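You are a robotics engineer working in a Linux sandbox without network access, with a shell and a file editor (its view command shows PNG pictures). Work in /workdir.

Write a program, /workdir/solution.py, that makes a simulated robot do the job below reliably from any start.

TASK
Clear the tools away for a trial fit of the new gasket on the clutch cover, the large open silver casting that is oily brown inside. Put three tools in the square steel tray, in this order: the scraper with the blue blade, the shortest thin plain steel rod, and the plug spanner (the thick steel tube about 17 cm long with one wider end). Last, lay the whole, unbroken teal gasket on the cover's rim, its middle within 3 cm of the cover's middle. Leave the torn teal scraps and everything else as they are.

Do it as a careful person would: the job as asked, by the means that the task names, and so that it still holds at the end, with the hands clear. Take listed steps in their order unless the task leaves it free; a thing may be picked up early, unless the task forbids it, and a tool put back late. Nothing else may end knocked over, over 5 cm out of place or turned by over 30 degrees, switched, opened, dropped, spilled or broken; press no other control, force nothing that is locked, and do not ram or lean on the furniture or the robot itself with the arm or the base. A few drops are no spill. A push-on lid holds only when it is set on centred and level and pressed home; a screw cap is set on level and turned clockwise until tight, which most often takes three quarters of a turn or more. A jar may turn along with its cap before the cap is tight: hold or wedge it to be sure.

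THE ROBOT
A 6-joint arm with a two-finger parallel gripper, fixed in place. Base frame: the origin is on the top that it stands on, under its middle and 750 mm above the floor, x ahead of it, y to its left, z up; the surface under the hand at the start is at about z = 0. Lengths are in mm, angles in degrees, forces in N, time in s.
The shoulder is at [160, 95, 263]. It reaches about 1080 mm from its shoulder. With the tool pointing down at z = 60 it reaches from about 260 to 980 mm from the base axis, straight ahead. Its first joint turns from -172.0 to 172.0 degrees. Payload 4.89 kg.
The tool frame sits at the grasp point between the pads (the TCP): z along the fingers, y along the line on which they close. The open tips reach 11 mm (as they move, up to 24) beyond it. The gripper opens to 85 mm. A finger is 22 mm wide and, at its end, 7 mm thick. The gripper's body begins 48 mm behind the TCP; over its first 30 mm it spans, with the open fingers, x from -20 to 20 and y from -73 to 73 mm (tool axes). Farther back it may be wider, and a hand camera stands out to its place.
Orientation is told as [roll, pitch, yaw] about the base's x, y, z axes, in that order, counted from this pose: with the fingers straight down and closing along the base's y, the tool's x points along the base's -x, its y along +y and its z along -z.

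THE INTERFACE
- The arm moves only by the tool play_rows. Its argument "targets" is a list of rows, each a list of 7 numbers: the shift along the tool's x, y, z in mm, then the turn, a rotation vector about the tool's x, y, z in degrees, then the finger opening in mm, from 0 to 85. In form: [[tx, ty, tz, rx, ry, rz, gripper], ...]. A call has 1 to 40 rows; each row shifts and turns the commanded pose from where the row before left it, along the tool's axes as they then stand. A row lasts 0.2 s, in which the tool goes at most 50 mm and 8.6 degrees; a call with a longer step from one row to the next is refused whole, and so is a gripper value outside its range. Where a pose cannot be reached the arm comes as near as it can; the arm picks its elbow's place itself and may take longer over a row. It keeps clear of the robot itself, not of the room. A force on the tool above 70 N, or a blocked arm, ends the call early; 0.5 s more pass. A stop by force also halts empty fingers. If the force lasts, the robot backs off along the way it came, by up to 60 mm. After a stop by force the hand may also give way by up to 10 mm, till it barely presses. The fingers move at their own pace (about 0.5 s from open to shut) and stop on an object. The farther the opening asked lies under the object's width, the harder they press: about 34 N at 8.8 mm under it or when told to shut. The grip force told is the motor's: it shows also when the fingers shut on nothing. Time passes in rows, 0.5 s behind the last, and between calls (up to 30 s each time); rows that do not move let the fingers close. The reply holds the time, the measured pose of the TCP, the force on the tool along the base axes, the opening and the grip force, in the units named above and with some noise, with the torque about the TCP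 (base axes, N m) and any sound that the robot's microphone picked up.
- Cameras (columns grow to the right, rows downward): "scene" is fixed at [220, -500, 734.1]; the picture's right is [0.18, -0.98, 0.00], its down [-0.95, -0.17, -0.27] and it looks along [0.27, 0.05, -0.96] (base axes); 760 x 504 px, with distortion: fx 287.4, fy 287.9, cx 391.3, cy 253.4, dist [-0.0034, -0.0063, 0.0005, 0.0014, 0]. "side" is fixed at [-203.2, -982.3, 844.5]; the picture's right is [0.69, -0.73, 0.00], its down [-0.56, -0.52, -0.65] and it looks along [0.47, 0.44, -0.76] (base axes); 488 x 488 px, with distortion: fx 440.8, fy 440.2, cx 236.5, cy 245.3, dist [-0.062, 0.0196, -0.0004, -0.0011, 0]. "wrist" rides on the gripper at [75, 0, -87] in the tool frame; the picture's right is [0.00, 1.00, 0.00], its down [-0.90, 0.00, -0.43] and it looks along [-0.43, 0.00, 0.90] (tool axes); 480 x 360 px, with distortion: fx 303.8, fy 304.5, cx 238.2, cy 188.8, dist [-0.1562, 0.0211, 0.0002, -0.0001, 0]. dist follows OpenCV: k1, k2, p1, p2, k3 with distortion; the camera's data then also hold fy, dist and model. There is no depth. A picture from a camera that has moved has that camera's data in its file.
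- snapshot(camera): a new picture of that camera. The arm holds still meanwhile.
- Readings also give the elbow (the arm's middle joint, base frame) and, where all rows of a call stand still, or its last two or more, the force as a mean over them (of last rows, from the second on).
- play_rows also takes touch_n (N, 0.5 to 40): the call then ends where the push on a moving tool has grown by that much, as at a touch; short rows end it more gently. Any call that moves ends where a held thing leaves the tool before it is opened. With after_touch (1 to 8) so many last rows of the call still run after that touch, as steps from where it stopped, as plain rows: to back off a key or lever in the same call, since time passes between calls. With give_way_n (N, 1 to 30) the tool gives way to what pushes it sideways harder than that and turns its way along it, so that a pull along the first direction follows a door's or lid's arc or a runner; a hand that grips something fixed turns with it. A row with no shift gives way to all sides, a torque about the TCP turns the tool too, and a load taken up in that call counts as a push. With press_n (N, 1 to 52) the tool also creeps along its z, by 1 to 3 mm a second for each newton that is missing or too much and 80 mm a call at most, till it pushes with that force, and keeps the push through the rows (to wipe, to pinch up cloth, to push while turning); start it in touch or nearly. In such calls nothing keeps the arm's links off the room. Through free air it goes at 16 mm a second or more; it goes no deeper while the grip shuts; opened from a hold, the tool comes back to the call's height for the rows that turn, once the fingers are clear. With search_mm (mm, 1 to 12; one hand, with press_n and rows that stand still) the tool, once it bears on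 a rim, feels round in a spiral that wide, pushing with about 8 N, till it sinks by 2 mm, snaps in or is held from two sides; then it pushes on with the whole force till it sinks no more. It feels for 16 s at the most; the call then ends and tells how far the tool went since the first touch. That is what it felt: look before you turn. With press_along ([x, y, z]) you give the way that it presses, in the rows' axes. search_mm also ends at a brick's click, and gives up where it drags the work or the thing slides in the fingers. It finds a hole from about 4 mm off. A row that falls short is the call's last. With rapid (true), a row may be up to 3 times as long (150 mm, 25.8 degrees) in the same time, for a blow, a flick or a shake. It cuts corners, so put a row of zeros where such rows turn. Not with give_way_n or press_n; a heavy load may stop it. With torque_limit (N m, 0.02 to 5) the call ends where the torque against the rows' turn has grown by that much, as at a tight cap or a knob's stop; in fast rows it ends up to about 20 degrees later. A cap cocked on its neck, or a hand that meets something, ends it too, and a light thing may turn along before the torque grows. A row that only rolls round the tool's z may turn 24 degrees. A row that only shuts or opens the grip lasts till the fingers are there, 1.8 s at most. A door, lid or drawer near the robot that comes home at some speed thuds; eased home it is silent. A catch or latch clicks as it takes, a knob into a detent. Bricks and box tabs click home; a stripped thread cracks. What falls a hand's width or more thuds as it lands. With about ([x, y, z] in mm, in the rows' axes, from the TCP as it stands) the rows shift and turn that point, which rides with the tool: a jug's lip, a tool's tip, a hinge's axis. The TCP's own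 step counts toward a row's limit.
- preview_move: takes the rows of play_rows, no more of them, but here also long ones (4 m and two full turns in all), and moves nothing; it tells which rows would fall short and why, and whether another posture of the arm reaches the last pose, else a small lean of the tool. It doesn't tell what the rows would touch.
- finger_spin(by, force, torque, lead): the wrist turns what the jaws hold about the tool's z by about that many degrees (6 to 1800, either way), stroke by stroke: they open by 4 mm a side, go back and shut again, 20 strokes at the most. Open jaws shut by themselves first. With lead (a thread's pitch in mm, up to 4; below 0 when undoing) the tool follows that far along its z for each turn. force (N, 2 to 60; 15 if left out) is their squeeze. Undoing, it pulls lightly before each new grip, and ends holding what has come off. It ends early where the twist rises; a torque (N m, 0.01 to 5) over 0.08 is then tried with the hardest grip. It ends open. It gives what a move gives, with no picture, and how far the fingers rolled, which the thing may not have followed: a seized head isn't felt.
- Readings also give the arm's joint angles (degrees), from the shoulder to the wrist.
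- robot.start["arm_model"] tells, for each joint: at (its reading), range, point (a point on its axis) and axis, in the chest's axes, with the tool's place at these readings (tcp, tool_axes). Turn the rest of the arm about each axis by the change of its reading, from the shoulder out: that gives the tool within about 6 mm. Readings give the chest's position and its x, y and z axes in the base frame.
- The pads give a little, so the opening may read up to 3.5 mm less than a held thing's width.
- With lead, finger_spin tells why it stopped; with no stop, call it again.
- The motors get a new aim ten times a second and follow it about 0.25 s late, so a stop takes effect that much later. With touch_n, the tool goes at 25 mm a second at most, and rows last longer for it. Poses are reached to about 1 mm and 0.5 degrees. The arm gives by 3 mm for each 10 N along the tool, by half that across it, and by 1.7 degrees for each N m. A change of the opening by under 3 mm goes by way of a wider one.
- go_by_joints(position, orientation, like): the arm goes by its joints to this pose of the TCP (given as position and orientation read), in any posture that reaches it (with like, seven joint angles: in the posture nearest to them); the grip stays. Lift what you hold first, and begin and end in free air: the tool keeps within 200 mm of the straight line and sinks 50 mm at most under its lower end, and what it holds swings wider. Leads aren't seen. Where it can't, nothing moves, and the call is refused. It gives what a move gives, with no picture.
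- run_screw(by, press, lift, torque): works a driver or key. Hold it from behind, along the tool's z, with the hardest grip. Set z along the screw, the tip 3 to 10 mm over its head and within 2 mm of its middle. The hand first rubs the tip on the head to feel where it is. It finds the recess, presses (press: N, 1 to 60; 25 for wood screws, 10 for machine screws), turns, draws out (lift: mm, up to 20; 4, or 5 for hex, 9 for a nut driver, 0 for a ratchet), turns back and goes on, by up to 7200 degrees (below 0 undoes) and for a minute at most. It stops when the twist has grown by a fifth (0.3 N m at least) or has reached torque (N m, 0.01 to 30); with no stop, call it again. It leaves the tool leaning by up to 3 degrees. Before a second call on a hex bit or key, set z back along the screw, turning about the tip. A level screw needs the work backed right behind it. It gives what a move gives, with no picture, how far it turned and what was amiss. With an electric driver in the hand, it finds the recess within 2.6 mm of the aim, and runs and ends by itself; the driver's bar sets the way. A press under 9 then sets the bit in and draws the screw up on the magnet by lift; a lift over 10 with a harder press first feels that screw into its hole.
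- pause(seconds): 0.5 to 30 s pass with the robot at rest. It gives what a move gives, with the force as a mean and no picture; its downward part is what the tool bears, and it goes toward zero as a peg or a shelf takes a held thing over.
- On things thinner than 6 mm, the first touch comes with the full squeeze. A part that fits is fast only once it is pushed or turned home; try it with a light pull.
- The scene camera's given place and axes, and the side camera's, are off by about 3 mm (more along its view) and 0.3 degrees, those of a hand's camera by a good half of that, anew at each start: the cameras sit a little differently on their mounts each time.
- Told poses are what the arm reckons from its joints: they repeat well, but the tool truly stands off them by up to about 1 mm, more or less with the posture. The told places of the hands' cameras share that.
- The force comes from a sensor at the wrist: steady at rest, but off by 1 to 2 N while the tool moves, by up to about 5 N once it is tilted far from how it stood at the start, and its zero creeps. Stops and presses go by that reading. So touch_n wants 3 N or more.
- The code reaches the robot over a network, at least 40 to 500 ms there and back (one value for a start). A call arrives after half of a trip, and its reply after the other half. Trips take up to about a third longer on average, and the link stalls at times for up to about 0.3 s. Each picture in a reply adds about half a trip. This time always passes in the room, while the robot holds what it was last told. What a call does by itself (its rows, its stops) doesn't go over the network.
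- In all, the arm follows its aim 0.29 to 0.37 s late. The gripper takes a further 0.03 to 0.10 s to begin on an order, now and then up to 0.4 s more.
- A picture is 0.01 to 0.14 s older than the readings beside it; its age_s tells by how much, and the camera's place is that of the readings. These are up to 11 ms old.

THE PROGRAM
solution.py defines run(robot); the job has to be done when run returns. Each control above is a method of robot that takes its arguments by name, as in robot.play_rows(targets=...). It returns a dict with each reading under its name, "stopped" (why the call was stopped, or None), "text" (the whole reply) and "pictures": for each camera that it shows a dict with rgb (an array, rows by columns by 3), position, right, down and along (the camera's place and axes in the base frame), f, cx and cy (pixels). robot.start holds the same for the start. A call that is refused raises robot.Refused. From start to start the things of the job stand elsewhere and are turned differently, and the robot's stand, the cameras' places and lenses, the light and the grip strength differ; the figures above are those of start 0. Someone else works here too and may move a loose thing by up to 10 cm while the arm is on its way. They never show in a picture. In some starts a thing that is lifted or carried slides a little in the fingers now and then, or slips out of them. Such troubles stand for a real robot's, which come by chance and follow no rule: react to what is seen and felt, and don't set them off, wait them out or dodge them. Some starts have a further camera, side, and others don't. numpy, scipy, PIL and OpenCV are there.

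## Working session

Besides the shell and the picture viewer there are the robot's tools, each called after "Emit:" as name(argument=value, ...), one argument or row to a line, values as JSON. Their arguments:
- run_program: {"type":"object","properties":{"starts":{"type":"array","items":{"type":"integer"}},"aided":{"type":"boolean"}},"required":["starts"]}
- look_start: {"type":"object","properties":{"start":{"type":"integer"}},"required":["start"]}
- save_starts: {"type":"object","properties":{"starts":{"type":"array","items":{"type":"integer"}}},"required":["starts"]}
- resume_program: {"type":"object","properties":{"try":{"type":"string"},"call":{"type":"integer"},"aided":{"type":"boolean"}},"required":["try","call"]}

Start 0 reads:
t: 0.0
position: [431.7, -195.4, 268.9]
orientation: [0.0, 0.1, 0.1]
ft_force: [0.0, 0.0, 0.0]
torque: [0.0, 0.0, 0.0]
gripper_width: 85.3
finger_force: 0.0
joint angles: [-46.3, -7.1, 0.0, 123.4, 116.2, 90.0, -46.4]
elbow: [29.0, 42.8, 684.9]
chest position: [-0.1, 0.2, 263.0]
chest axes: [[1.0, 0.0004, 0.0], [-0.0004, 1.0, 0.0], [0.0, 0.0, 1.0]]
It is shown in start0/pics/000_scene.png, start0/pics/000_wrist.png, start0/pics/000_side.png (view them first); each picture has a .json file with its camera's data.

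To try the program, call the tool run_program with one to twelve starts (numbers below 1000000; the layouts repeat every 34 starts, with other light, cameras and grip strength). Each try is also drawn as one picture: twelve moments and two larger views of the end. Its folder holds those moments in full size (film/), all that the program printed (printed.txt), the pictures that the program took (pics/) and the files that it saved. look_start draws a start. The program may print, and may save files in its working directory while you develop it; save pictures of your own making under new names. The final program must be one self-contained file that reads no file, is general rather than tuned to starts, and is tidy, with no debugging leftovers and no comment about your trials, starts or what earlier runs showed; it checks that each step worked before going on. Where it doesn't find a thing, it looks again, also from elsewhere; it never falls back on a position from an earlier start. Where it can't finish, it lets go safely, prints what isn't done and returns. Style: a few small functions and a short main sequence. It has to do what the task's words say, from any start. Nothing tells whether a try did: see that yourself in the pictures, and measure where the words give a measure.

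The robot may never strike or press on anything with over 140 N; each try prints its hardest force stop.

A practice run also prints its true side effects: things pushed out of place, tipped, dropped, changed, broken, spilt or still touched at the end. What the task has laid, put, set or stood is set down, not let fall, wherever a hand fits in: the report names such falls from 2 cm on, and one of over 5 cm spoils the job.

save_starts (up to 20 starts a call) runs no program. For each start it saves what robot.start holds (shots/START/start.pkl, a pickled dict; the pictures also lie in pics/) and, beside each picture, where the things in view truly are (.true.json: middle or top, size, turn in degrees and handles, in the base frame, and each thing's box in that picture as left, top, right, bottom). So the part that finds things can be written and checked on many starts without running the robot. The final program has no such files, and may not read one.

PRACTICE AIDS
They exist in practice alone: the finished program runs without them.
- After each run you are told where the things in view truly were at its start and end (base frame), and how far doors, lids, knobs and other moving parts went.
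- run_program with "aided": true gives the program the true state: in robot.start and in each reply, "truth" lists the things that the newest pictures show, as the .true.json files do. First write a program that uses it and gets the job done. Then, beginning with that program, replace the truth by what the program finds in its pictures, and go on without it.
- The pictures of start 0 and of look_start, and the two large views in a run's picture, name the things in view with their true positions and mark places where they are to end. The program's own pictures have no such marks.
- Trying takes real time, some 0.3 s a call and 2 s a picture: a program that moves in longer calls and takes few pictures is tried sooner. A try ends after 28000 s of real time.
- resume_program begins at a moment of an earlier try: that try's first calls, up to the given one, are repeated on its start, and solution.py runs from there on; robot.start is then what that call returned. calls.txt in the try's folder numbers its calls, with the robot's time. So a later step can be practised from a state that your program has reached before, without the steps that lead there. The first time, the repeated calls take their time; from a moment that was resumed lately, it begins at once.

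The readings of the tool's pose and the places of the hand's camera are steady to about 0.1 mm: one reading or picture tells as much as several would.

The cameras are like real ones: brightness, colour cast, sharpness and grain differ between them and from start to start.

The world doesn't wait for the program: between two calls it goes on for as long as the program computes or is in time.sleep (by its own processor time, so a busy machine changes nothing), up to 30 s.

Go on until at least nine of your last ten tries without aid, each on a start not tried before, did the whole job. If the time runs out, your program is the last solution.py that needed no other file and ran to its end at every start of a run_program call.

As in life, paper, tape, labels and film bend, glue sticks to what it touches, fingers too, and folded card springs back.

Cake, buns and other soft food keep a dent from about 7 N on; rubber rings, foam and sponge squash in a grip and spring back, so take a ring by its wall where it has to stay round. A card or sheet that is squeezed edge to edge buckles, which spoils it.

```bash
cd /workdir; ls -laR . | head -50; for f in start0/pics/*.json; do echo $f; cat $f; echo; done; nproc; free -g; python3 -c "import cv2, scipy, numpy, sys; print(cv2.__version__, scipy.__version__, numpy.__version__, sys.version)"; pip list 2>/dev/null
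```

```text
.:
total 16
drwxr-xr-x  4 agent agent 4096 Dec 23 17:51 .
drwxr-xr-x 22 root  root  4096 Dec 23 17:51 ..
drwxr-xr-x  2 agent agent 4096 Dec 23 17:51 pics
drwxr-xr-x  3 agent agent 4096 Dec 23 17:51 start0

./pics:
total 8
drwxr-xr-x 2 agent agent 4096 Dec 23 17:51 .
drwxr-xr-x 4 agent agent 4096 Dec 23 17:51 ..

./start0:
total 12
drwxr-xr-x 3 agent agent 4096 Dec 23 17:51 .
drwxr-xr-x 4 agent agent 4096 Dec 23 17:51 ..
drwxr-xr-x 2 agent agent 4096 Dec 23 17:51 pics

./start0/pics:
total 1356
drwxr-xr-x 2 agent agent   4096 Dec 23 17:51 .
drwxr-xr-x 3 agent agent   4096 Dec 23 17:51 ..
-rw-r--r-- 1 agent agent    274 Jan  1  1970 000_scene.json
-rw-r--r-- 1 agent agent 614559 Jan  1  1970 000_scene.png
-rw-r--r-- 1 agent agent    275 Jan  1  1970 000_side.json
-rw-r--r-- 1 agent agent 414664 Jan  1  1970 000_side.png
-rw-r--r-- 1 agent agent    272 Jan  1  1970 000_wrist.json
-rw-r--r-- 1 agent agent 330844 Jan  1  1970 000_wrist.png
start0/pics/000_scene.json
{"position": [220.0, -500.0, 734.1], "right": [0.1774, -0.9841, 0.0], "down": [-0.947, -0.1707, -0.2721], "along": [0.2678, 0.0483, -0.9623], "f": 287.4, "cx": 391.3, "cy": 253.4, "fy": 287.9, "dist": [-0.0034, -0.0063, 0.0005, 0.0014, 0], "model": "radial", "age_s": 0.035}
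start0/pics/000_side.json
{"position": [-203.2, -982.3, 844.5], "right": [0.6865, -0.7271, 0.0], "down": [-0.5556, -0.5245, -0.6451], "along": [0.4691, 0.4429, -0.7641], "f": 440.8, "cx": 236.5, "cy": 245.3, "fy": 440.2, "dist": [-0.062, 0.0196, -0.0004, -0.0011, 0], "model": "radial", "age_s": 0.03}
start0/pics/000_wrist.json
{"position": [356.6, -196.4, 357.6], "right": [-0.0006, 1.0, 0.0007], "down": [0.9022, 0.0003, 0.4312], "along": [0.4312, 0.0009, -0.9022], "f": 303.8, "cx": 238.2, "cy": 188.8, "fy": 304.5, "dist": [-0.1562, 0.0211, 0.0002, -0.0001, 0], "model": "radial", "age_s": 0.038}
2
               total        used        free      shared  buff/cache   available
Mem:               3           0           3           0           0           3
Swap:              0           0           0
4.12.0 1.16.1 2.3.5 3.13.15 (main, Aug  5 2026, 12:25:43) [GCC 15.3.0]
```

View /workdir/start0/pics/000_scene.png

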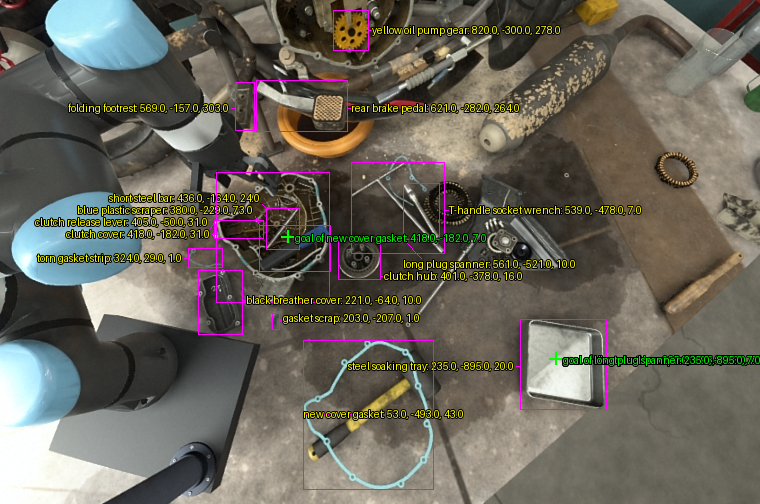

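View /workdir/start0/pics/000_wrist.png

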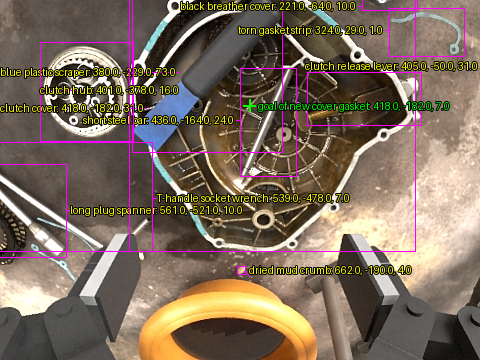

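View /workdir/start0/pics/000_side.png

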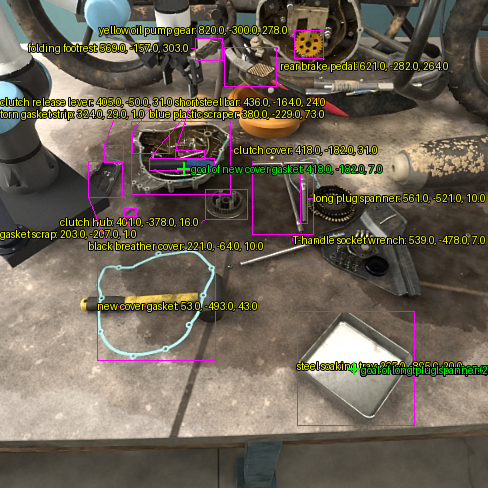

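Emit:
save_starts(
  starts=[0,1,2,3,4,5,6,7,8,9,10,11,12,13,14,15,16,17,18,19],
)

```text
shots/0: start.pkl, pics/000_scene.true.json, pics/000_wrist.true.json, pics/000_side.true.json
shots/1: start.pkl, pics/000_scene.true.json, pics/000_wrist.true.json, pics/000_side.true.json
shots/2: start.pkl, pics/000_scene.true.json, pics/000_wrist.true.json, pics/000_side.true.json
shots/3: start.pkl, pics/000_scene.true.json, pics/000_wrist.true.json, pics/000_side.true.json
shots/4: start.pkl, pics/000_scene.true.json, pics/000_wrist.true.json, pics/000_side.true.json
shots/5: start.pkl, pics/000_scene.true.json, pics/000_wrist.true.json, pics/000_side.true.json
shots/6: start.pkl, pics/000_scene.true.json, pics/000_wrist.true.json, pics/000_side.true.json
shots/7: start.pkl, pics/000_scene.true.json, pics/000_wrist.true.json, pics/000_side.true.json
shots/8: start.pkl, pics/000_scene.true.json, pics/000_wrist.true.json, pics/000_side.true.json
shots/9: start.pkl, pics/000_scene.true.json, pics/000_wrist.true.json, pics/000_side.true.json
shots/10: start.pkl, pics/000_scene.true.json, pics/000_wrist.true.json, pics/000_side.true.json
shots/11: start.pkl, pics/000_scene.true.json, pics/000_wrist.true.json, pics/000_side.true.json
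shots/12: start.pkl, pics/000_scene.true.json, pics/000_wrist.true.json, pics/000_side.true.json
shots/13: start.pkl, pics/000_scene.true.json, pics/000_wrist.true.json, pics/000_side.true.json
shots/14: start.pkl, pics/000_scene.true.json, pics/000_wrist.true.json, pics/000_side.true.json
shots/15: start.pkl, pics/000_scene.true.json, pics/000_wrist.true.json, pics/000_side.true.json
shots/16: start.pkl, pics/000_scene.true.json, pics/000_wrist.true.json, pics/000_side.true.json
shots/17: start.pkl, pics/000_scene.true.json, pics/000_wrist.true.json, pics/000_side.true.json
shots/18: start.pkl, pics/000_scene.true.json, pics/000_wrist.true.json, pics/000_side.true.json
shots/19: start.pkl, pics/000_scene.true.json, pics/000_wrist.true.json, pics/000_side.true.json
```

Emit:
save_starts(
  starts=[20,21,22,23,24,25,26,27,28,29,30,31,32,33],
)

```text
shots/20: start.pkl, pics/000_scene.true.json, pics/000_wrist.true.json, pics/000_side.true.json
shots/21: start.pkl, pics/000_scene.true.json, pics/000_wrist.true.json, pics/000_side.true.json
shots/22: start.pkl, pics/000_scene.true.json, pics/000_wrist.true.json, pics/000_side.true.json
shots/23: start.pkl, pics/000_scene.true.json, pics/000_wrist.true.json, pics/000_side.true.json
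shots/24: start.pkl, pics/000_scene.true.json, pics/000_wrist.true.json, pics/000_side.true.json
shots/25: start.pkl, pics/000_scene.true.json, pics/000_wrist.true.json, pics/000_side.true.json
shots/26: start.pkl, pics/000_scene.true.json, pics/000_wrist.true.json, pics/000_side.true.json
shots/27: start.pkl, pics/000_scene.true.json, pics/000_wrist.true.json, pics/000_side.true.json
shots/28: start.pkl, pics/000_scene.true.json, pics/000_wrist.true.json, pics/000_side.true.json
shots/29: start.pkl, pics/000_scene.true.json, pics/000_wrist.true.json, pics/000_side.true.json
shots/30: start.pkl, pics/000_scene.true.json, pics/000_wrist.true.json, pics/000_side.true.json
shots/31: start.pkl, pics/000_scene.true.json, pics/000_wrist.true.json, pics/000_side.true.json
shots/32: start.pkl, pics/000_scene.true.json, pics/000_wrist.true.json, pics/000_side.true.json
shots/33: start.pkl, pics/000_scene.true.json, pics/000_wrist.true.json, pics/000_side.true.json
```

```bash
cd /workdir; ls shots/0 shots/0/pics; cat shots/0/pics/000_scene.true.json; echo; python3 -c "
import pickle
d=pickle.load(open('shots/0/start.pkl','rb'))
for k,v in d.items():
    if k=='pictures':
        for c,p in v.items():
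            print(c,{kk:(vv.shape if kk=='rgb' else vv) for kk,vv in p.items()})
    else: print(k,':',v)
"
```

```text
shots/0:
pics
start.pkl

shots/0/pics:
000_scene.json
000_scene.png
000_scene.true.json
000_side.json
000_side.png
000_side.true.json
000_wrist.json
000_wrist.png
000_wrist.true.json
{"time_s": 0.0, "things": [{"name": "blue plastic scraper", "centre": [380.0, -229.0, 73.0], "size": [178.0, 32.0, 22.0], "yaw": -45.0, "tilt": 0, "foot_top_z": [62.0, 84.0], "box": [259, 225, 330, 271]}, {"name": "steel soaking tray", "centre": [235.0, -895.0, 20.0], "size": [170.0, 170.0, 40.0], "yaw": 1.0, "tilt": 0, "foot_top_z": [0.0, 40.0], "box": [520, 319, 606, 409]}, {"name": "short steel bar", "centre": [436.0, -164.0, 24.0], "size": [122.0, 71.0, 10.0], "yaw": -49.0, "tilt": 2, "foot_top_z": [17.0, 31.0], "box": [266, 208, 299, 249]}, {"name": "long plug spanner", "centre": [561.0, -521.0, 10.0], "size": [34.0, 175.0, 21.0], "yaw": -45.0, "tilt": 9, "foot_top_z": [-6.0, 25.0], "box": [403, 183, 439, 239]}, {"name": "new cover gasket", "centre": [53.0, -493.0, 43.0], "size": [272.0, 281.0, 1.0], "yaw": -45.0, "tilt": 7, "foot_top_z": [23.0, 62.0], "box": [303, 340, 433, 489]}, {"name": "clutch cover", "centre": [418.0, -182.0, 31.0], "size": [280.0, 305.0, 63.0], "yaw": -45.0, "tilt": 0, "foot_top_z": [0.0, 63.0], "box": [216, 172, 329, 302]}, {"name": "folding footrest", "centre": [569.0, -157.0, 303.0], "handles": [[547.0, -163.0, 303.0]], "moves": "turns", "axis": [-0.25, 0.97, 0.0], "pivot": [611.0, -147.0, 304.0], "now": -0.0, "shut_open": [0.0, 80.0], "box": [235, 82, 254, 130]}, {"name": "rear brake pedal", "centre": [621.0, -282.0, 264.0], "handles": [[615.0, -301.0, 278.0]], "moves": "turns", "axis": [0.82, 0.57, 0.0], "pivot": [660.0, -133.0, 260.0], "now":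 -0.0, "shut_open": [0.0, 11.0], "box": [256, 80, 347, 131]}, {"name": "clutch release lever", "centre": [405.0, -50.0, 31.0], "handles": [[420.0, 4.0, 35.0]], "moves": "turns", "axis": [0.34, -0.94, -0.06], "pivot": [387.0, -9.0, 34.0], "now": -0.0, "shut_open": [0.0, 35.0], "box": [214, 220, 263, 238]}, {"name": "clutch hub", "centre": [401.0, -378.0, 16.0], "size": [111.0, 111.0, 32.0], "yaw": -45.0, "tilt": 0, "foot_top_z": [0.0, 32.0], "box": [338, 237, 380, 279]}, {"name": "dried mud crumb", "centre": [662.0, -190.0, 4.0], "size": [16.0, 10.0, 7.0], "yaw": -45.0, "tilt": 2, "foot_top_z": [0.0, 7.0]}, {"name": "gasket scrap", "centre": [203.0, -207.0, 1.0], "size": [28.0, 30.0, 1.0], "yaw": -45.0, "tilt": 0, "foot_top_z": [0.0, 1.0], "box": [272, 313, 279, 329]}, {"name": "black breather cover", "centre": [221.0, -64.0, 10.0], "size": [97.0, 155.0, 20.0], "yaw": -45.0, "tilt": 0, "foot_top_z": [0.0, 20.0], "box": [198, 270, 242, 334]}, {"name": "torn gasket strip", "centre": [324.0, 29.0, 1.0], "size": [65.0, 85.0, 1.0], "yaw": -45.0, "tilt": 0, "foot_top_z": [0.0, 1.0], "box": [188, 248, 222, 267]}, {"name": "T-handle socket wrench", "centre": [539.0, -478.0, 7.0], "size": [179.0, 280.0, 25.0], "yaw": -45.0, "tilt": 2, "foot_top_z": [-12.0, 26.0], "box": [351, 162, 444, 253]}, {"name": "yellow oil pump gear", "centre": [820.0, -300.0, 278.0], "handles": [[817.0, -302.0, 242.0]], "moves": "turns", "axis": [0.82, 0.57, 0.0], "pivot": [820.0, -299.0, 278.0], "now": 0.0, "shut_open": [0.0, 360.0], "box": [333, 10, 368, 50]}]}
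stopped : None
text : t: 0.0
position: [431.7, -195.4, 268.9]
orientation: [0.0, 0.1, 0.1]
ft_force: [0.0, 0.0, 0.0]
torque: [0.0, 0.0, 0.0]
gripper_width: 85.3
finger_force: 0.0
joint angles: [-46.3, -7.1, 0.0, 123.4, 116.2, 90.0, -46.4]
elbow: [29.0, 42.8, 684.9]
chest position: [-0.1, 0.2, 263.0]
chest axes: [[1.0, 0.0004, 0.0], [-0.0004, 1.0, 0.0], [0.0, 0.0, 1.0]]
t : 0.0
position : [431.7, -195.4, 268.9]
orientation : [0.0, 0.1, 0.1]
ft_force : [0.0, 0.0, 0.0]
torque : [0.0, 0.0, 0.0]
gripper_width : 85.3
finger_force : 0.0
joint angles : [-46.3, -7.1, 0.0, 123.4, 116.2, 90.0, -46.4]
elbow : [29.0, 42.8, 684.9]
chest position : [-0.1, 0.2, 263.0]
chest axes : [[1.0, 0.0004, 0.0], [-0.0004, 1.0, 0.0], [0.0, 0.0, 1.0]]
scene {'position': array([ 220. , -500. ,  734.1]), 'right': array([ 0.1774, -0.9841,  0.    ]), 'down': array([-0.947 , -0.1707, -0.2721]), 'along': array([ 0.2678,  0.0483, -0.9623]), 'f': 287.4, 'cx': 391.3, 'cy': 253.4, 'fy': 287.9, 'dist': array([-0.0034, -0.0063,  0.0005,  0.0014,  0.    ]), 'model': 'radial', 'age_s': 0.035, 'rgb': (504, 760, 3)}
wrist {'position': array([ 356.6, -196.4,  357.6]), 'right': array([-6.e-04,  1.e+00,  7.e-04]), 'down': array([9.022e-01, 3.000e-04, 4.312e-01]), 'along': array([ 4.312e-01,  9.000e-04, -9.022e-01]), 'f': 303.8, 'cx': 238.2, 'cy': 188.8, 'fy': 304.5, 'dist': array([-1.562e-01,  2.110e-02,  2.000e-04, -1.000e-04,  0.000e+00]), 'model': 'radial', 'age_s': 0.038, 'rgb': (360, 480, 3)}
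side {'position': array([-203.2, -982.3,  844.5]), 'right': array([ 0.6865, -0.7271,  0.    ]), 'down': array([-0.5556, -0.5245, -0.6451]), 'along': array([ 0.4691,  0.4429, -0.7641]), 'f': 440.8, 'cx': 236.5, 'cy': 245.3, 'fy': 440.2, 'dist': array([-0.062 ,  0.0196, -0.0004, -0.0011,  0.    ]), 'model': 'radial', 'age_s': 0.03, 'rgb': (488, 488, 3)}
arm_model : {'at': [-46.34, -7.14, 0.0, 123.42, 116.19, 90.02, -46.43], 'range': [[-170.0, 170.0], [-95.0, 112.0], [0.0, 0.0], [2.0, 164.0], [-66.0, 273.0], [-170.0, 170.0], [-175.0, 175.0]], 'point': [[60.0, 0.0, 0.0], [159.8, 95.3, 0.0], [159.8, 95.3, 0.0], [28.6, 43.1, 421.7], [271.2, -211.2, 248.2], [363.1, -123.6, 248.2], [432.0, -195.8, 148.0]], 'axis': [[0.0, 0.0, 1.0], [0.7235, 0.6903, 0.0], [0.0, 0.0, 0.0], [0.7235, 0.6903, 0.0], [-0.7235, -0.6903, 0.0], [-0.6903, 0.7235, 0.0016], [-0.0014, 0.0009, -1.0]], 'slides': [False, False, False, False, False, False, False], 'tcp': [431.8, -195.7, 6.0], 'tool_axes': [[-1.0, -0.0014, 0.0014], [-0.0014, 1.0, 0.0009], [-0.0014, 0.0009, -1.0]]}
```

```bash
cd /workdir; python3 -c "
import json,pickle
for s in range(34):
    T={}
    for c in ['scene','wrist','side']:
        try:
            for t in json.load(open(f'shots/{s}/pics/000_{c}.true.json'))['things']: T[t['name']]=t
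        except Exception as e: print(e)
    d=pickle.load(open(f'shots/{s}/start.pkl','rb'))
    print('==',s,d['position'],d['orientation'],list(d['pictures']),d['pictures']['scene']['position'],d['pictures']['scene']['f'],d['pictures']['scene']['rgb'].shape, d['chest position'])
    for n in ['blue plastic scraper','short steel bar','long plug spanner','new cover gasket','clutch cover','steel soaking tray','T-handle socket wrench','clutch hub']:
        t=T.get(n)
        print('   ',n, None if t is None else (t['centre'],t['size'],t['yaw'],t['tilt'],t['foot_top_z']))
" > layouts.txt; head -150 layouts.txt
```

```text
== 0 [431.7, -195.4, 268.9] [0.0, 0.1, 0.1] ['scene', 'wrist', 'side'] [ 220.  -500.   734.1] 287.4 (504, 760, 3) [-0.1, 0.2, 263.0]
    blue plastic scraper ([380.0, -229.0, 73.0], [178.0, 32.0, 22.0], -45.0, 0, [62.0, 84.0])
    short steel bar ([436.0, -164.0, 24.0], [122.0, 71.0, 10.0], -49.0, 2, [17.0, 31.0])
    long plug spanner ([561.0, -521.0, 10.0], [34.0, 175.0, 21.0], -45.0, 9, [-6.0, 25.0])
    new cover gasket ([53.0, -493.0, 43.0], [272.0, 281.0, 1.0], -45.0, 7, [23.0, 62.0])
    clutch cover ([418.0, -182.0, 31.0], [280.0, 305.0, 63.0], -45.0, 0, [0.0, 63.0])
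    steel soaking tray ([235.0, -895.0, 20.0], [170.0, 170.0, 40.0], 1.0, 0, [0.0, 40.0])
    T-handle socket wrench ([539.0, -478.0, 7.0], [179.0, 280.0, 25.0], -45.0, 2, [-12.0, 26.0])
    clutch hub ([401.0, -378.0, 16.0], [111.0, 111.0, 32.0], -45.0, 0, [0.0, 32.0])
== 1 [411.4, -215.8, 335.0] [0.0, 0.0, 0.0] ['scene', 'wrist', 'side'] [ 220.  -500.   734.1] 287.4 (504, 760, 3) [-0.0, -0.1, 262.9]
    blue plastic scraper ([415.0, -194.0, 73.0], [178.0, 32.0, 22.0], -45.0, 0, [62.0, 84.0])
    short steel bar ([471.0, -129.0, 24.0], [122.0, 71.0, 10.0], -49.0, 2, [17.0, 31.0])
    long plug spanner ([597.0, -486.0, 10.0], [34.0, 175.0, 21.0], -45.0, 9, [-6.0, 25.0])
    new cover gasket ([88.0, -457.0, 43.0], [272.0, 281.0, 1.0], -45.0, 7, [23.0, 62.0])
    clutch cover ([454.0, -147.0, 31.0], [280.0, 305.0, 63.0], -45.0, 0, [0.0, 63.0])
    steel soaking tray ([257.0, -882.0, 20.0], [170.0, 170.0, 40.0], -96.0, 0, [0.0, 40.0])
    T-handle socket wrench ([574.0, -443.0, 7.0], [179.0, 280.0, 25.0], -45.0, 2, [-12.0, 26.0])
    clutch hub ([436.0, -342.0, 16.0], [111.0, 111.0, 32.0], -45.0, 0, [0.0, 32.0])
== 2 [177.9, -395.7, 327.4] [0.0, 0.0, 0.0] ['scene', 'wrist', 'side'] [ 400.  -650.   734.1] 287.4 (504, 760, 3) [-0.0, -0.1, 262.9]
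    blue plastic scraper ([415.0, -194.0, 73.0], [178.0, 32.0, 22.0], -45.0, 0, [62.0, 84.0])
    short steel bar ([471.0, -129.0, 24.0], [122.0, 71.0, 10.0], -49.0, 2, [17.0, 31.0])
    long plug spanner ([597.0, -486.0, 10.0], [34.0, 175.0, 21.0], -45.0, 9, [-6.0, 25.0])
    new cover gasket ([88.0, -457.0, 43.0], [272.0, 281.0, 1.0], -45.0, 7, [23.0, 62.0])
    clutch cover ([454.0, -147.0, 31.0], [280.0, 305.0, 63.0], -45.0, 0, [0.0, 63.0])
    steel soaking tray ([350.0, -984.0, 20.0], [170.0, 170.0, 40.0], 10.0, 0, [0.0, 40.0])
    T-handle socket wrench None
    clutch hub ([436.0, -342.0, 16.0], [111.0, 111.0, 32.0], -45.0, 0, [0.0, 32.0])
== 3 [285.4, -460.5, 254.3] [0.0, 0.0, 0.1] ['scene', 'wrist', 'side'] [ 400.  -650.   734.1] 291.6 (504, 760, 3) [-0.1, -0.0, 263.0]
    blue plastic scraper ([416.0, -264.0, 73.0], [178.0, 32.0, 22.0], -45.0, 0, [62.0, 84.0])
    short steel bar ([471.0, -200.0, 24.0], [122.0, 71.0, 10.0], -49.0, 2, [17.0, 31.0])
    long plug spanner ([597.0, -556.0, 10.0], [34.0, 175.0, 21.0], -45.0, 9, [-6.0, 25.0])
    new cover gasket ([88.0, -528.0, 43.0], [272.0, 281.0, 1.0], -45.0, 7, [23.0, 62.0])
    clutch cover ([454.0, -218.0, 31.0], [280.0, 305.0, 63.0], -45.0, 0, [0.0, 63.0])
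    steel soaking tray ([232.0, -933.0, 20.0], [170.0, 170.0, 40.0], 79.0, 0, [0.0, 40.0])
    T-handle socket wrench ([575.0, -514.0, 7.0], [179.0, 280.0, 25.0], -45.0, 2, [-12.0, 26.0])
    clutch hub ([436.0, -413.0, 16.0], [111.0, 111.0, 32.0], -45.0, 0, [0.0, 32.0])
== 4 [297.2, -456.3, 306.2] [0.0, 0.0, 0.0] ['scene', 'wrist', 'side'] [ 400.  -650.   574.1] 287.4 (504, 760, 3) [-0.1, 0.1, 262.8]
    blue plastic scraper ([416.0, -264.0, 73.0], [178.0, 32.0, 22.0], -45.0, 0, [62.0, 84.0])
    short steel bar ([471.0, -200.0, 24.0], [122.0, 71.0, 10.0], -49.0, 2, [17.0, 31.0])
    long plug spanner ([597.0, -556.0, 10.0], [34.0, 175.0, 21.0], -45.0, 9, [-6.0, 25.0])
    new cover gasket ([88.0, -528.0, 43.0], [272.0, 281.0, 1.0], -45.0, 7, [23.0, 62.0])
    clutch cover ([454.0, -218.0, 31.0], [280.0, 305.0, 63.0], -45.0, 0, [0.0, 63.0])
    steel soaking tray ([237.0, -903.0, 20.0], [170.0, 170.0, 40.0], -146.0, 0, [0.0, 40.0])
    T-handle socket wrench ([575.0, -514.0, 7.0], [179.0, 280.0, 25.0], -45.0, 2, [-12.0, 26.0])
    clutch hub ([436.0, -413.0, 16.0], [111.0, 111.0, 32.0], -45.0, 0, [0.0, 32.0])
== 5 [49.1, -514.7, 322.5] [0.1, -0.1, -0.1] ['scene', 'wrist', 'side'] [ 400.  -650.   734.1] 337.4 (504, 760, 3) [-0.1, 0.0, 263.2]
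    blue plastic scraper ([451.0, -229.0, 73.0], [178.0, 32.0, 22.0], -45.0, 0, [62.0, 84.0])
    short steel bar ([507.0, -164.0, 24.0], [122.0, 71.0, 10.0], -49.0, 2, [17.0, 31.0])
    long plug spanner ([632.0, -521.0, 10.0], [34.0, 175.0, 21.0], -45.0, 9, [-6.0, 25.0])
    new cover gasket ([124.0, -493.0, 43.0], [272.0, 281.0, 1.0], -45.0, 7, [23.0, 62.0])
    clutch cover ([489.0, -182.0, 31.0], [280.0, 305.0, 63.0], -45.0, 0, [0.0, 63.0])
    steel soaking tray ([284.0, -848.0, 20.0], [170.0, 170.0, 40.0], -38.0, 0, [0.0, 40.0])
    T-handle socket wrench None
    clutch hub None
== 6 [164.4, -452.6, 294.0] [0.0, 0.0, 0.0] ['scene', 'wrist', 'side'] [ 400. -500.  734.] 338.1 (504, 760, 3) [-0.0, -0.0, 263.0]
    blue plastic scraper ([415.0, -265.0, 73.0], [178.0, 32.0, 22.0], -45.0, 0, [62.0, 84.0])
    short steel bar ([471.0, -200.0, 24.0], [122.0, 71.0, 10.0], -49.0, 2, [17.0, 31.0])
    long plug spanner ([597.0, -556.0, 10.0], [34.0, 175.0, 21.0], -45.0, 9, [-6.0, 25.0])
    new cover gasket ([88.0, -528.0, 43.0], [272.0, 281.0, 1.0], -45.0, 7, [23.0, 62.0])
    clutch cover ([454.0, -218.0, 31.0], [280.0, 305.0, 63.0], -45.0, 0, [0.0, 63.0])
    steel soaking tray ([221.0, -935.0, 20.0], [170.0, 170.0, 40.0], 65.0, 0, [0.0, 40.0])
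    T-handle socket wrench None
    clutch hub ([436.0, -413.0, 16.0], [111.0, 111.0, 32.0], -45.0, 0, [0.0, 32.0])
== 7 [220.8, -502.8, 290.2] [0.0, -0.1, -0.1] ['scene', 'wrist', 'side'] [ 400.  -650.   574.1] 287.4 (504, 760, 3) [0.0, -0.0, 263.0]
    blue plastic scraper ([451.0, -229.0, 73.0], [178.0, 32.0, 22.0], -45.0, 0, [62.0, 84.0])
    short steel bar ([506.0, -165.0, 24.0], [122.0, 71.0, 10.0], -49.0, 2, [17.0, 31.0])
    long plug spanner ([632.0, -521.0, 10.0], [34.0, 175.0, 21.0], -45.0, 9, [-6.0, 25.0])
    new cover gasket ([123.0, -493.0, 43.0], [272.0, 281.0, 1.0], -45.0, 7, [23.0, 62.0])
    clutch cover ([489.0, -182.0, 31.0], [280.0, 305.0, 63.0], -45.0, 0, [0.0, 63.0])
    steel soaking tray ([283.0, -847.0, 20.0], [170.0, 170.0, 40.0], 145.0, 0, [0.0, 40.0])
    T-handle socket wrench None
    clutch hub ([471.0, -378.0, 16.0], [111.0, 111.0, 32.0], -45.0, 0, [0.0, 32.0])
== 8 [475.8, -354.3, 322.6] [-0.1, 0.0, 0.0] ['scene', 'wrist', 'side'] [  50.  -650.   734.1] 312.6 (504, 760, 3) [-0.1, -0.0, 263.1]
    blue plastic scraper ([451.0, -229.0, 73.0], [178.0, 32.0, 22.0], -45.0, 0, [62.0, 84.0])
    short steel bar ([506.0, -165.0, 24.0], [122.0, 71.0, 10.0], -49.0, 2, [17.0, 31.0])
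    long plug spanner ([632.0, -521.0, 10.0], [34.0, 175.0, 21.0], -45.0, 9, [-6.0, 25.0])
    new cover gasket ([123.0, -493.0, 43.0], [272.0, 281.0, 1.0], -45.0, 7, [23.0, 62.0])
    clutch cover ([489.0, -182.0, 31.0], [280.0, 305.0, 63.0], -45.0, 0, [0.0, 63.0])
    steel soaking tray ([255.0, -817.0, 20.0], [170.0, 170.0, 40.0], -106.0, 0, [0.0, 40.0])
    T-handle socket wrench ([610.0, -479.0, 7.0], [179.0, 280.0, 25.0], -45.0, 2, [-12.0, 26.0])
    clutch hub ([471.0, -378.0, 16.0], [111.0, 111.0, 32.0], -45.0, 0, [0.0, 32.0])
== 9 [457.9, -142.3, 330.5] [0.0, -0.1, 0.1] ['scene', 'wrist', 'side'] [ 220.  -650.   734.1] 287.4 (504, 760, 3) [-0.1, 0.2, 262.9]
    blue plastic scraper ([416.0, -194.0, 73.0], [178.0, 32.0, 22.0], -45.0, 0, [62.0, 84.0])
    short steel bar ([471.0, -129.0, 24.0], [122.0, 71.0, 10.0], -49.0, 2, [17.0, 31.0])
    long plug spanner ([597.0, -485.0, 10.0], [34.0, 175.0, 21.0], -45.0, 9, [-6.0, 25.0])
    new cover gasket ([88.0, -457.0, 43.0], [272.0, 281.0, 1.0], -45.0, 7, [23.0, 62.0])
    clutch cover ([454.0, -147.0, 31.0], [280.0, 305.0, 63.0], -45.0, 0, [0.0, 63.0])
    steel soaking tray ([150.0, -781.0, 20.0], [170.0, 170.0, 40.0], -47.0, 0, [0.0, 40.0])
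    T-handle socket wrench None
    clutch hub ([436.0, -342.0, 16.0], [111.0, 111.0, 32.0], -45.0, 0, [0.0, 32.0])
== 10 [508.8, -235.4, 263.1] [0.0, 0.0, -0.1] ['scene', 'wrist', 'side'] [ 220. -500.  734.] 326.1 (504, 760, 3) [-0.0, -0.1, 262.9]
    blue plastic scraper ([416.0, -264.0, 73.0], [178.0, 32.0, 22.0], -45.0, 0, [62.0, 84.0])
    short steel bar ([471.0, -200.0, 24.0], [122.0, 71.0, 10.0], -49.0, 2, [17.0, 31.0])
    long plug spanner ([597.0, -556.0, 10.0], [34.0, 175.0, 21.0], -45.0, 9, [-6.0, 25.0])
    new cover gasket ([88.0, -528.0, 43.0], [272.0, 281.0, 1.0], -45.0, 7, [23.0, 62.0])
    clutch cover ([454.0, -218.0, 31.0], [280.0, 305.0, 63.0], -45.0, 0, [0.0, 63.0])
    steel soaking tray ([345.0, -973.0, 20.0], [170.0, 170.0, 40.0], -8.0, 0, [0.0, 40.0])
    T-handle socket wrench ([575.0, -514.0, 7.0], [179.0, 280.0, 25.0], -45.0, 2, [-12.0, 26.0])
    clutch hub ([436.0, -413.0, 16.0], [111.0, 111.0, 32.0], -45.0, 0, [0.0, 32.0])
== 11 [372.2, -483.8, 283.6] [0.0, 0.0, 0.0] ['scene', 'wrist', 'side'] [ 400. -500.  734.] 354.1 (504, 760, 3) [-0.1, -0.0, 262.8]
    blue plastic scraper ([451.0, -229.0, 73.0], [178.0, 32.0, 22.0], -45.0, 0, [62.0, 84.0])
    short steel bar ([506.0, -165.0, 24.0], [122.0, 71.0, 10.0], -49.0, 2, [17.0, 31.0])
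    long plug spanner ([632.0, -521.0, 10.0], [34.0, 175.0, 21.0], -45.0, 9, [-6.0, 25.0])
    new cover gasket ([123.0, -493.0, 43.0], [272.0, 281.0, 1.0], -45.0, 7, [23.0, 62.0])
    clutch cover ([489.0, -182.0, 31.0], [280.0, 305.0, 63.0], -45.0, 0, [0.0, 63.0])
    steel soaking tray ([286.0, -866.0, 20.0], [170.0, 170.0, 40.0], 71.0, 0, [0.0, 40.0])
    T-handle socket wrench ([610.0, -479.0, 7.0], [179.0, 280.0, 25.0], -45.0, 2, [-12.0, 26.0])
    clutch hub ([471.0, -378.0, 16.0], [111.0, 111.0, 32.0], -45.0, 0, [0.0, 32.0])
== 12 [83.1, -452.6, 350.0] [-0.1, 0.0, 0.0] ['scene', 'wrist', 'side'] [ 400.  -650.   734.1] 304.2 (504, 760, 3) [0.2, 0.1, 263.1]
    blue plastic scraper ([416.0, -194.0, 73.0], [178.0, 32.0, 22.0], -45.0, 0, [62.0, 84.0])
    short steel bar ([471.0, -129.0, 24.0], [122.0, 71.0, 10.0], -49.0, 2, [17.0, 31.0])
    long plug spanner ([597.0, -485.0, 10.0], [34.0, 175.0, 21.0], -45.0, 9, [-6.0, 25.0])
    new cover gasket ([88.0, -457.0, 43.0], [272.0, 281.0, 1.0], -45.0, 7, [23.0, 62.0])
    clutch cover ([454.0, -147.0, 31.0], [280.0, 305.0, 63.0], -45.0, 0, [0.0, 63.0])
    steel soaking tray ([237.0, -818.0, 20.0], [170.0, 170.0, 40.0], 84.0, 0, [0.0, 40.0])
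    T-handle socket wrench None
    clutch hub None
== 13 [507.5, -371.2, 283.7] [0.0, 0.0, 0.0] ['scene', 'wrist', 'side'] [ 400. -650.  734.] 309.6 (504, 760, 3) [0.1, -0.1, 263.0]
    blue plastic scraper ([451.0, -229.0, 73.0], [178.0, 32.0, 22.0], -45.0, 0, [62.0, 84.0])
    short steel bar ([506.0, -165.0, 24.0], [122.0, 71.0, 10.0], -49.0, 2, [17.0, 31.0])
    long plug spanner ([632.0, -521.0, 10.0], [34.0, 175.0, 21.0], -45.0, 9, [-6.0, 25.0])
    new cover gasket ([123.0, -493.0, 43.0], [272.0, 281.0, 1.0], -45.0, 7, [23.0, 62.0])
    clutch cover ([489.0, -182.0, 31.0], [280.0, 305.0, 63.0], -45.0, 0, [0.0, 63.0])
    steel soaking tray ([276.0, -867.0, 20.0], [170.0, 170.0, 40.0], -68.0, 0, [0.0, 40.0])
    T-handle socket wrench ([610.0, -479.0, 7.0], [179.0, 280.0, 25.0], -45.0, 2, [-12.0, 26.0])
    clutch hub ([471.0, -378.0, 16.0], [111.0, 111.0, 32.0], -45.0, 0, [0.0, 32.0])
== 14 [-15.6, -510.4, 326.9] [0.0, 0.0, 0.0] ['scene', 'wrist', 'side'] [ 400.  -650.   734.1] 318.9 (504, 760, 3) [-0.2, -0.1, 263.0]
    blue plastic scraper ([416.0, -264.0, 73.0], [178.0, 32.0, 22.0], -45.0, 0, [62.0, 84.0])
    short steel bar ([471.0, -200.0, 24.0], [122.0, 71.0, 10.0], -49.0, 2, [17.0, 31.0])
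    long plug spanner ([597.0, -556.0, 10.0], [34.0, 175.0, 21.0], -45.0, 9, [-6.0, 25.0])
    new cover gasket ([88.0, -528.0, 43.0], [272.0, 281.0, 1.0], -45.0, 7, [23.0, 62.0])
    clutch cover ([454.0, -218.0, 31.0], [280.0, 305.0, 63.0], -45.0, 0, [0.0, 63.0])
    steel soaking tray ([335.0, -924.0, 20.0], [170.0, 170.0, 40.0], -42.0, 0, [0.0, 40.0])
    T-handle socket wrench None
    clutch hub None
== 15 [57.4, -529.6, 259.8] [0.0, 0.0, 0.0] ['scene', 'wrist', 'side'] [ 400. -650.  734.] 289.4 (504, 760, 3) [0.0, -0.1, 262.9]
    blue plastic scraper ([416.0, -264.0, 73.0], [178.0, 32.0, 22.0], -45.0, 0, [62.0, 84.0])
    short steel bar ([471.0, -200.0, 24.0], [122.0, 71.0, 10.0], -49.0, 2, [17.0, 31.0])
    long plug spanner ([597.0, -556.0, 10.0], [34.0, 175.0, 21.0], -45.0, 9, [-6.0, 25.0])
    new cover gasket ([88.0, -528.0, 43.0], [272.0, 281.0, 1.0], -45.0, 7, [23.0, 62.0])
    clutch cover ([454.0, -218.0, 31.0], [280.0, 305.0, 63.0], -45.0, 0, [0.0, 63.0])
    steel soaking tray ([271.0, -889.0, 20.0], [170.0, 170.0, 40.0], 48.0, 0, [0.0, 40.0])
    T-handle socket wrench None
    clutch hub None
== 16 [138.3, -462.1, 348.6] [0.0, 0.0, 0.0] ['scene', 'wrist', 'side'] [ 400.  -500.   734.1] 287.4 (504, 760, 3) [-0.1, -0.0, 262.9]
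    blue plastic scraper ([451.0, -229.0, 73.0], [178.0, 32.0, 22.0], -45.0, 0, [62.0, 84.0])
    short steel bar ([506.0, -165.0, 24.0], [122.0, 71.0, 10.0], -49.0, 2, [17.0, 31.0])
    long plug spanner ([632.0, -521.0, 10.0], [34.0, 175.0, 21.0], -45.0, 9, [-6.0, 25.0])
    new cover gasket ([123.0, -493.0, 43.0], [272.0, 281.0, 1.0], -45.0, 7, [23.0, 62.0])
    clutch cover ([489.0, -182.0, 31.0], [280.0, 305.0, 63.0], -45.0, 0, [0.0, 63.0])
```

```bash
cd /workdir; mkdir -p view; python3 -c "
import cv2,numpy as np
for k in range(6):
    ims=[cv2.imread(f'shots/{s%34}/pics/000_scene.png') for s in range(6*k,6*k+6)]
    ims=[cv2.resize(i,(760,504)) for i in ims]
    for j,i in enumerate(ims): cv2.putText(i,str(6*k+j),(10,30),0,1,(0,255,255),2)
    cv2.imwrite(f'view/scene{k}.png',np.vstack([np.hstack(ims[0:2]),np.hstack(ims[2:4]),np.hstack(ims[4:6])]))
"
```

```text
(no output)
```

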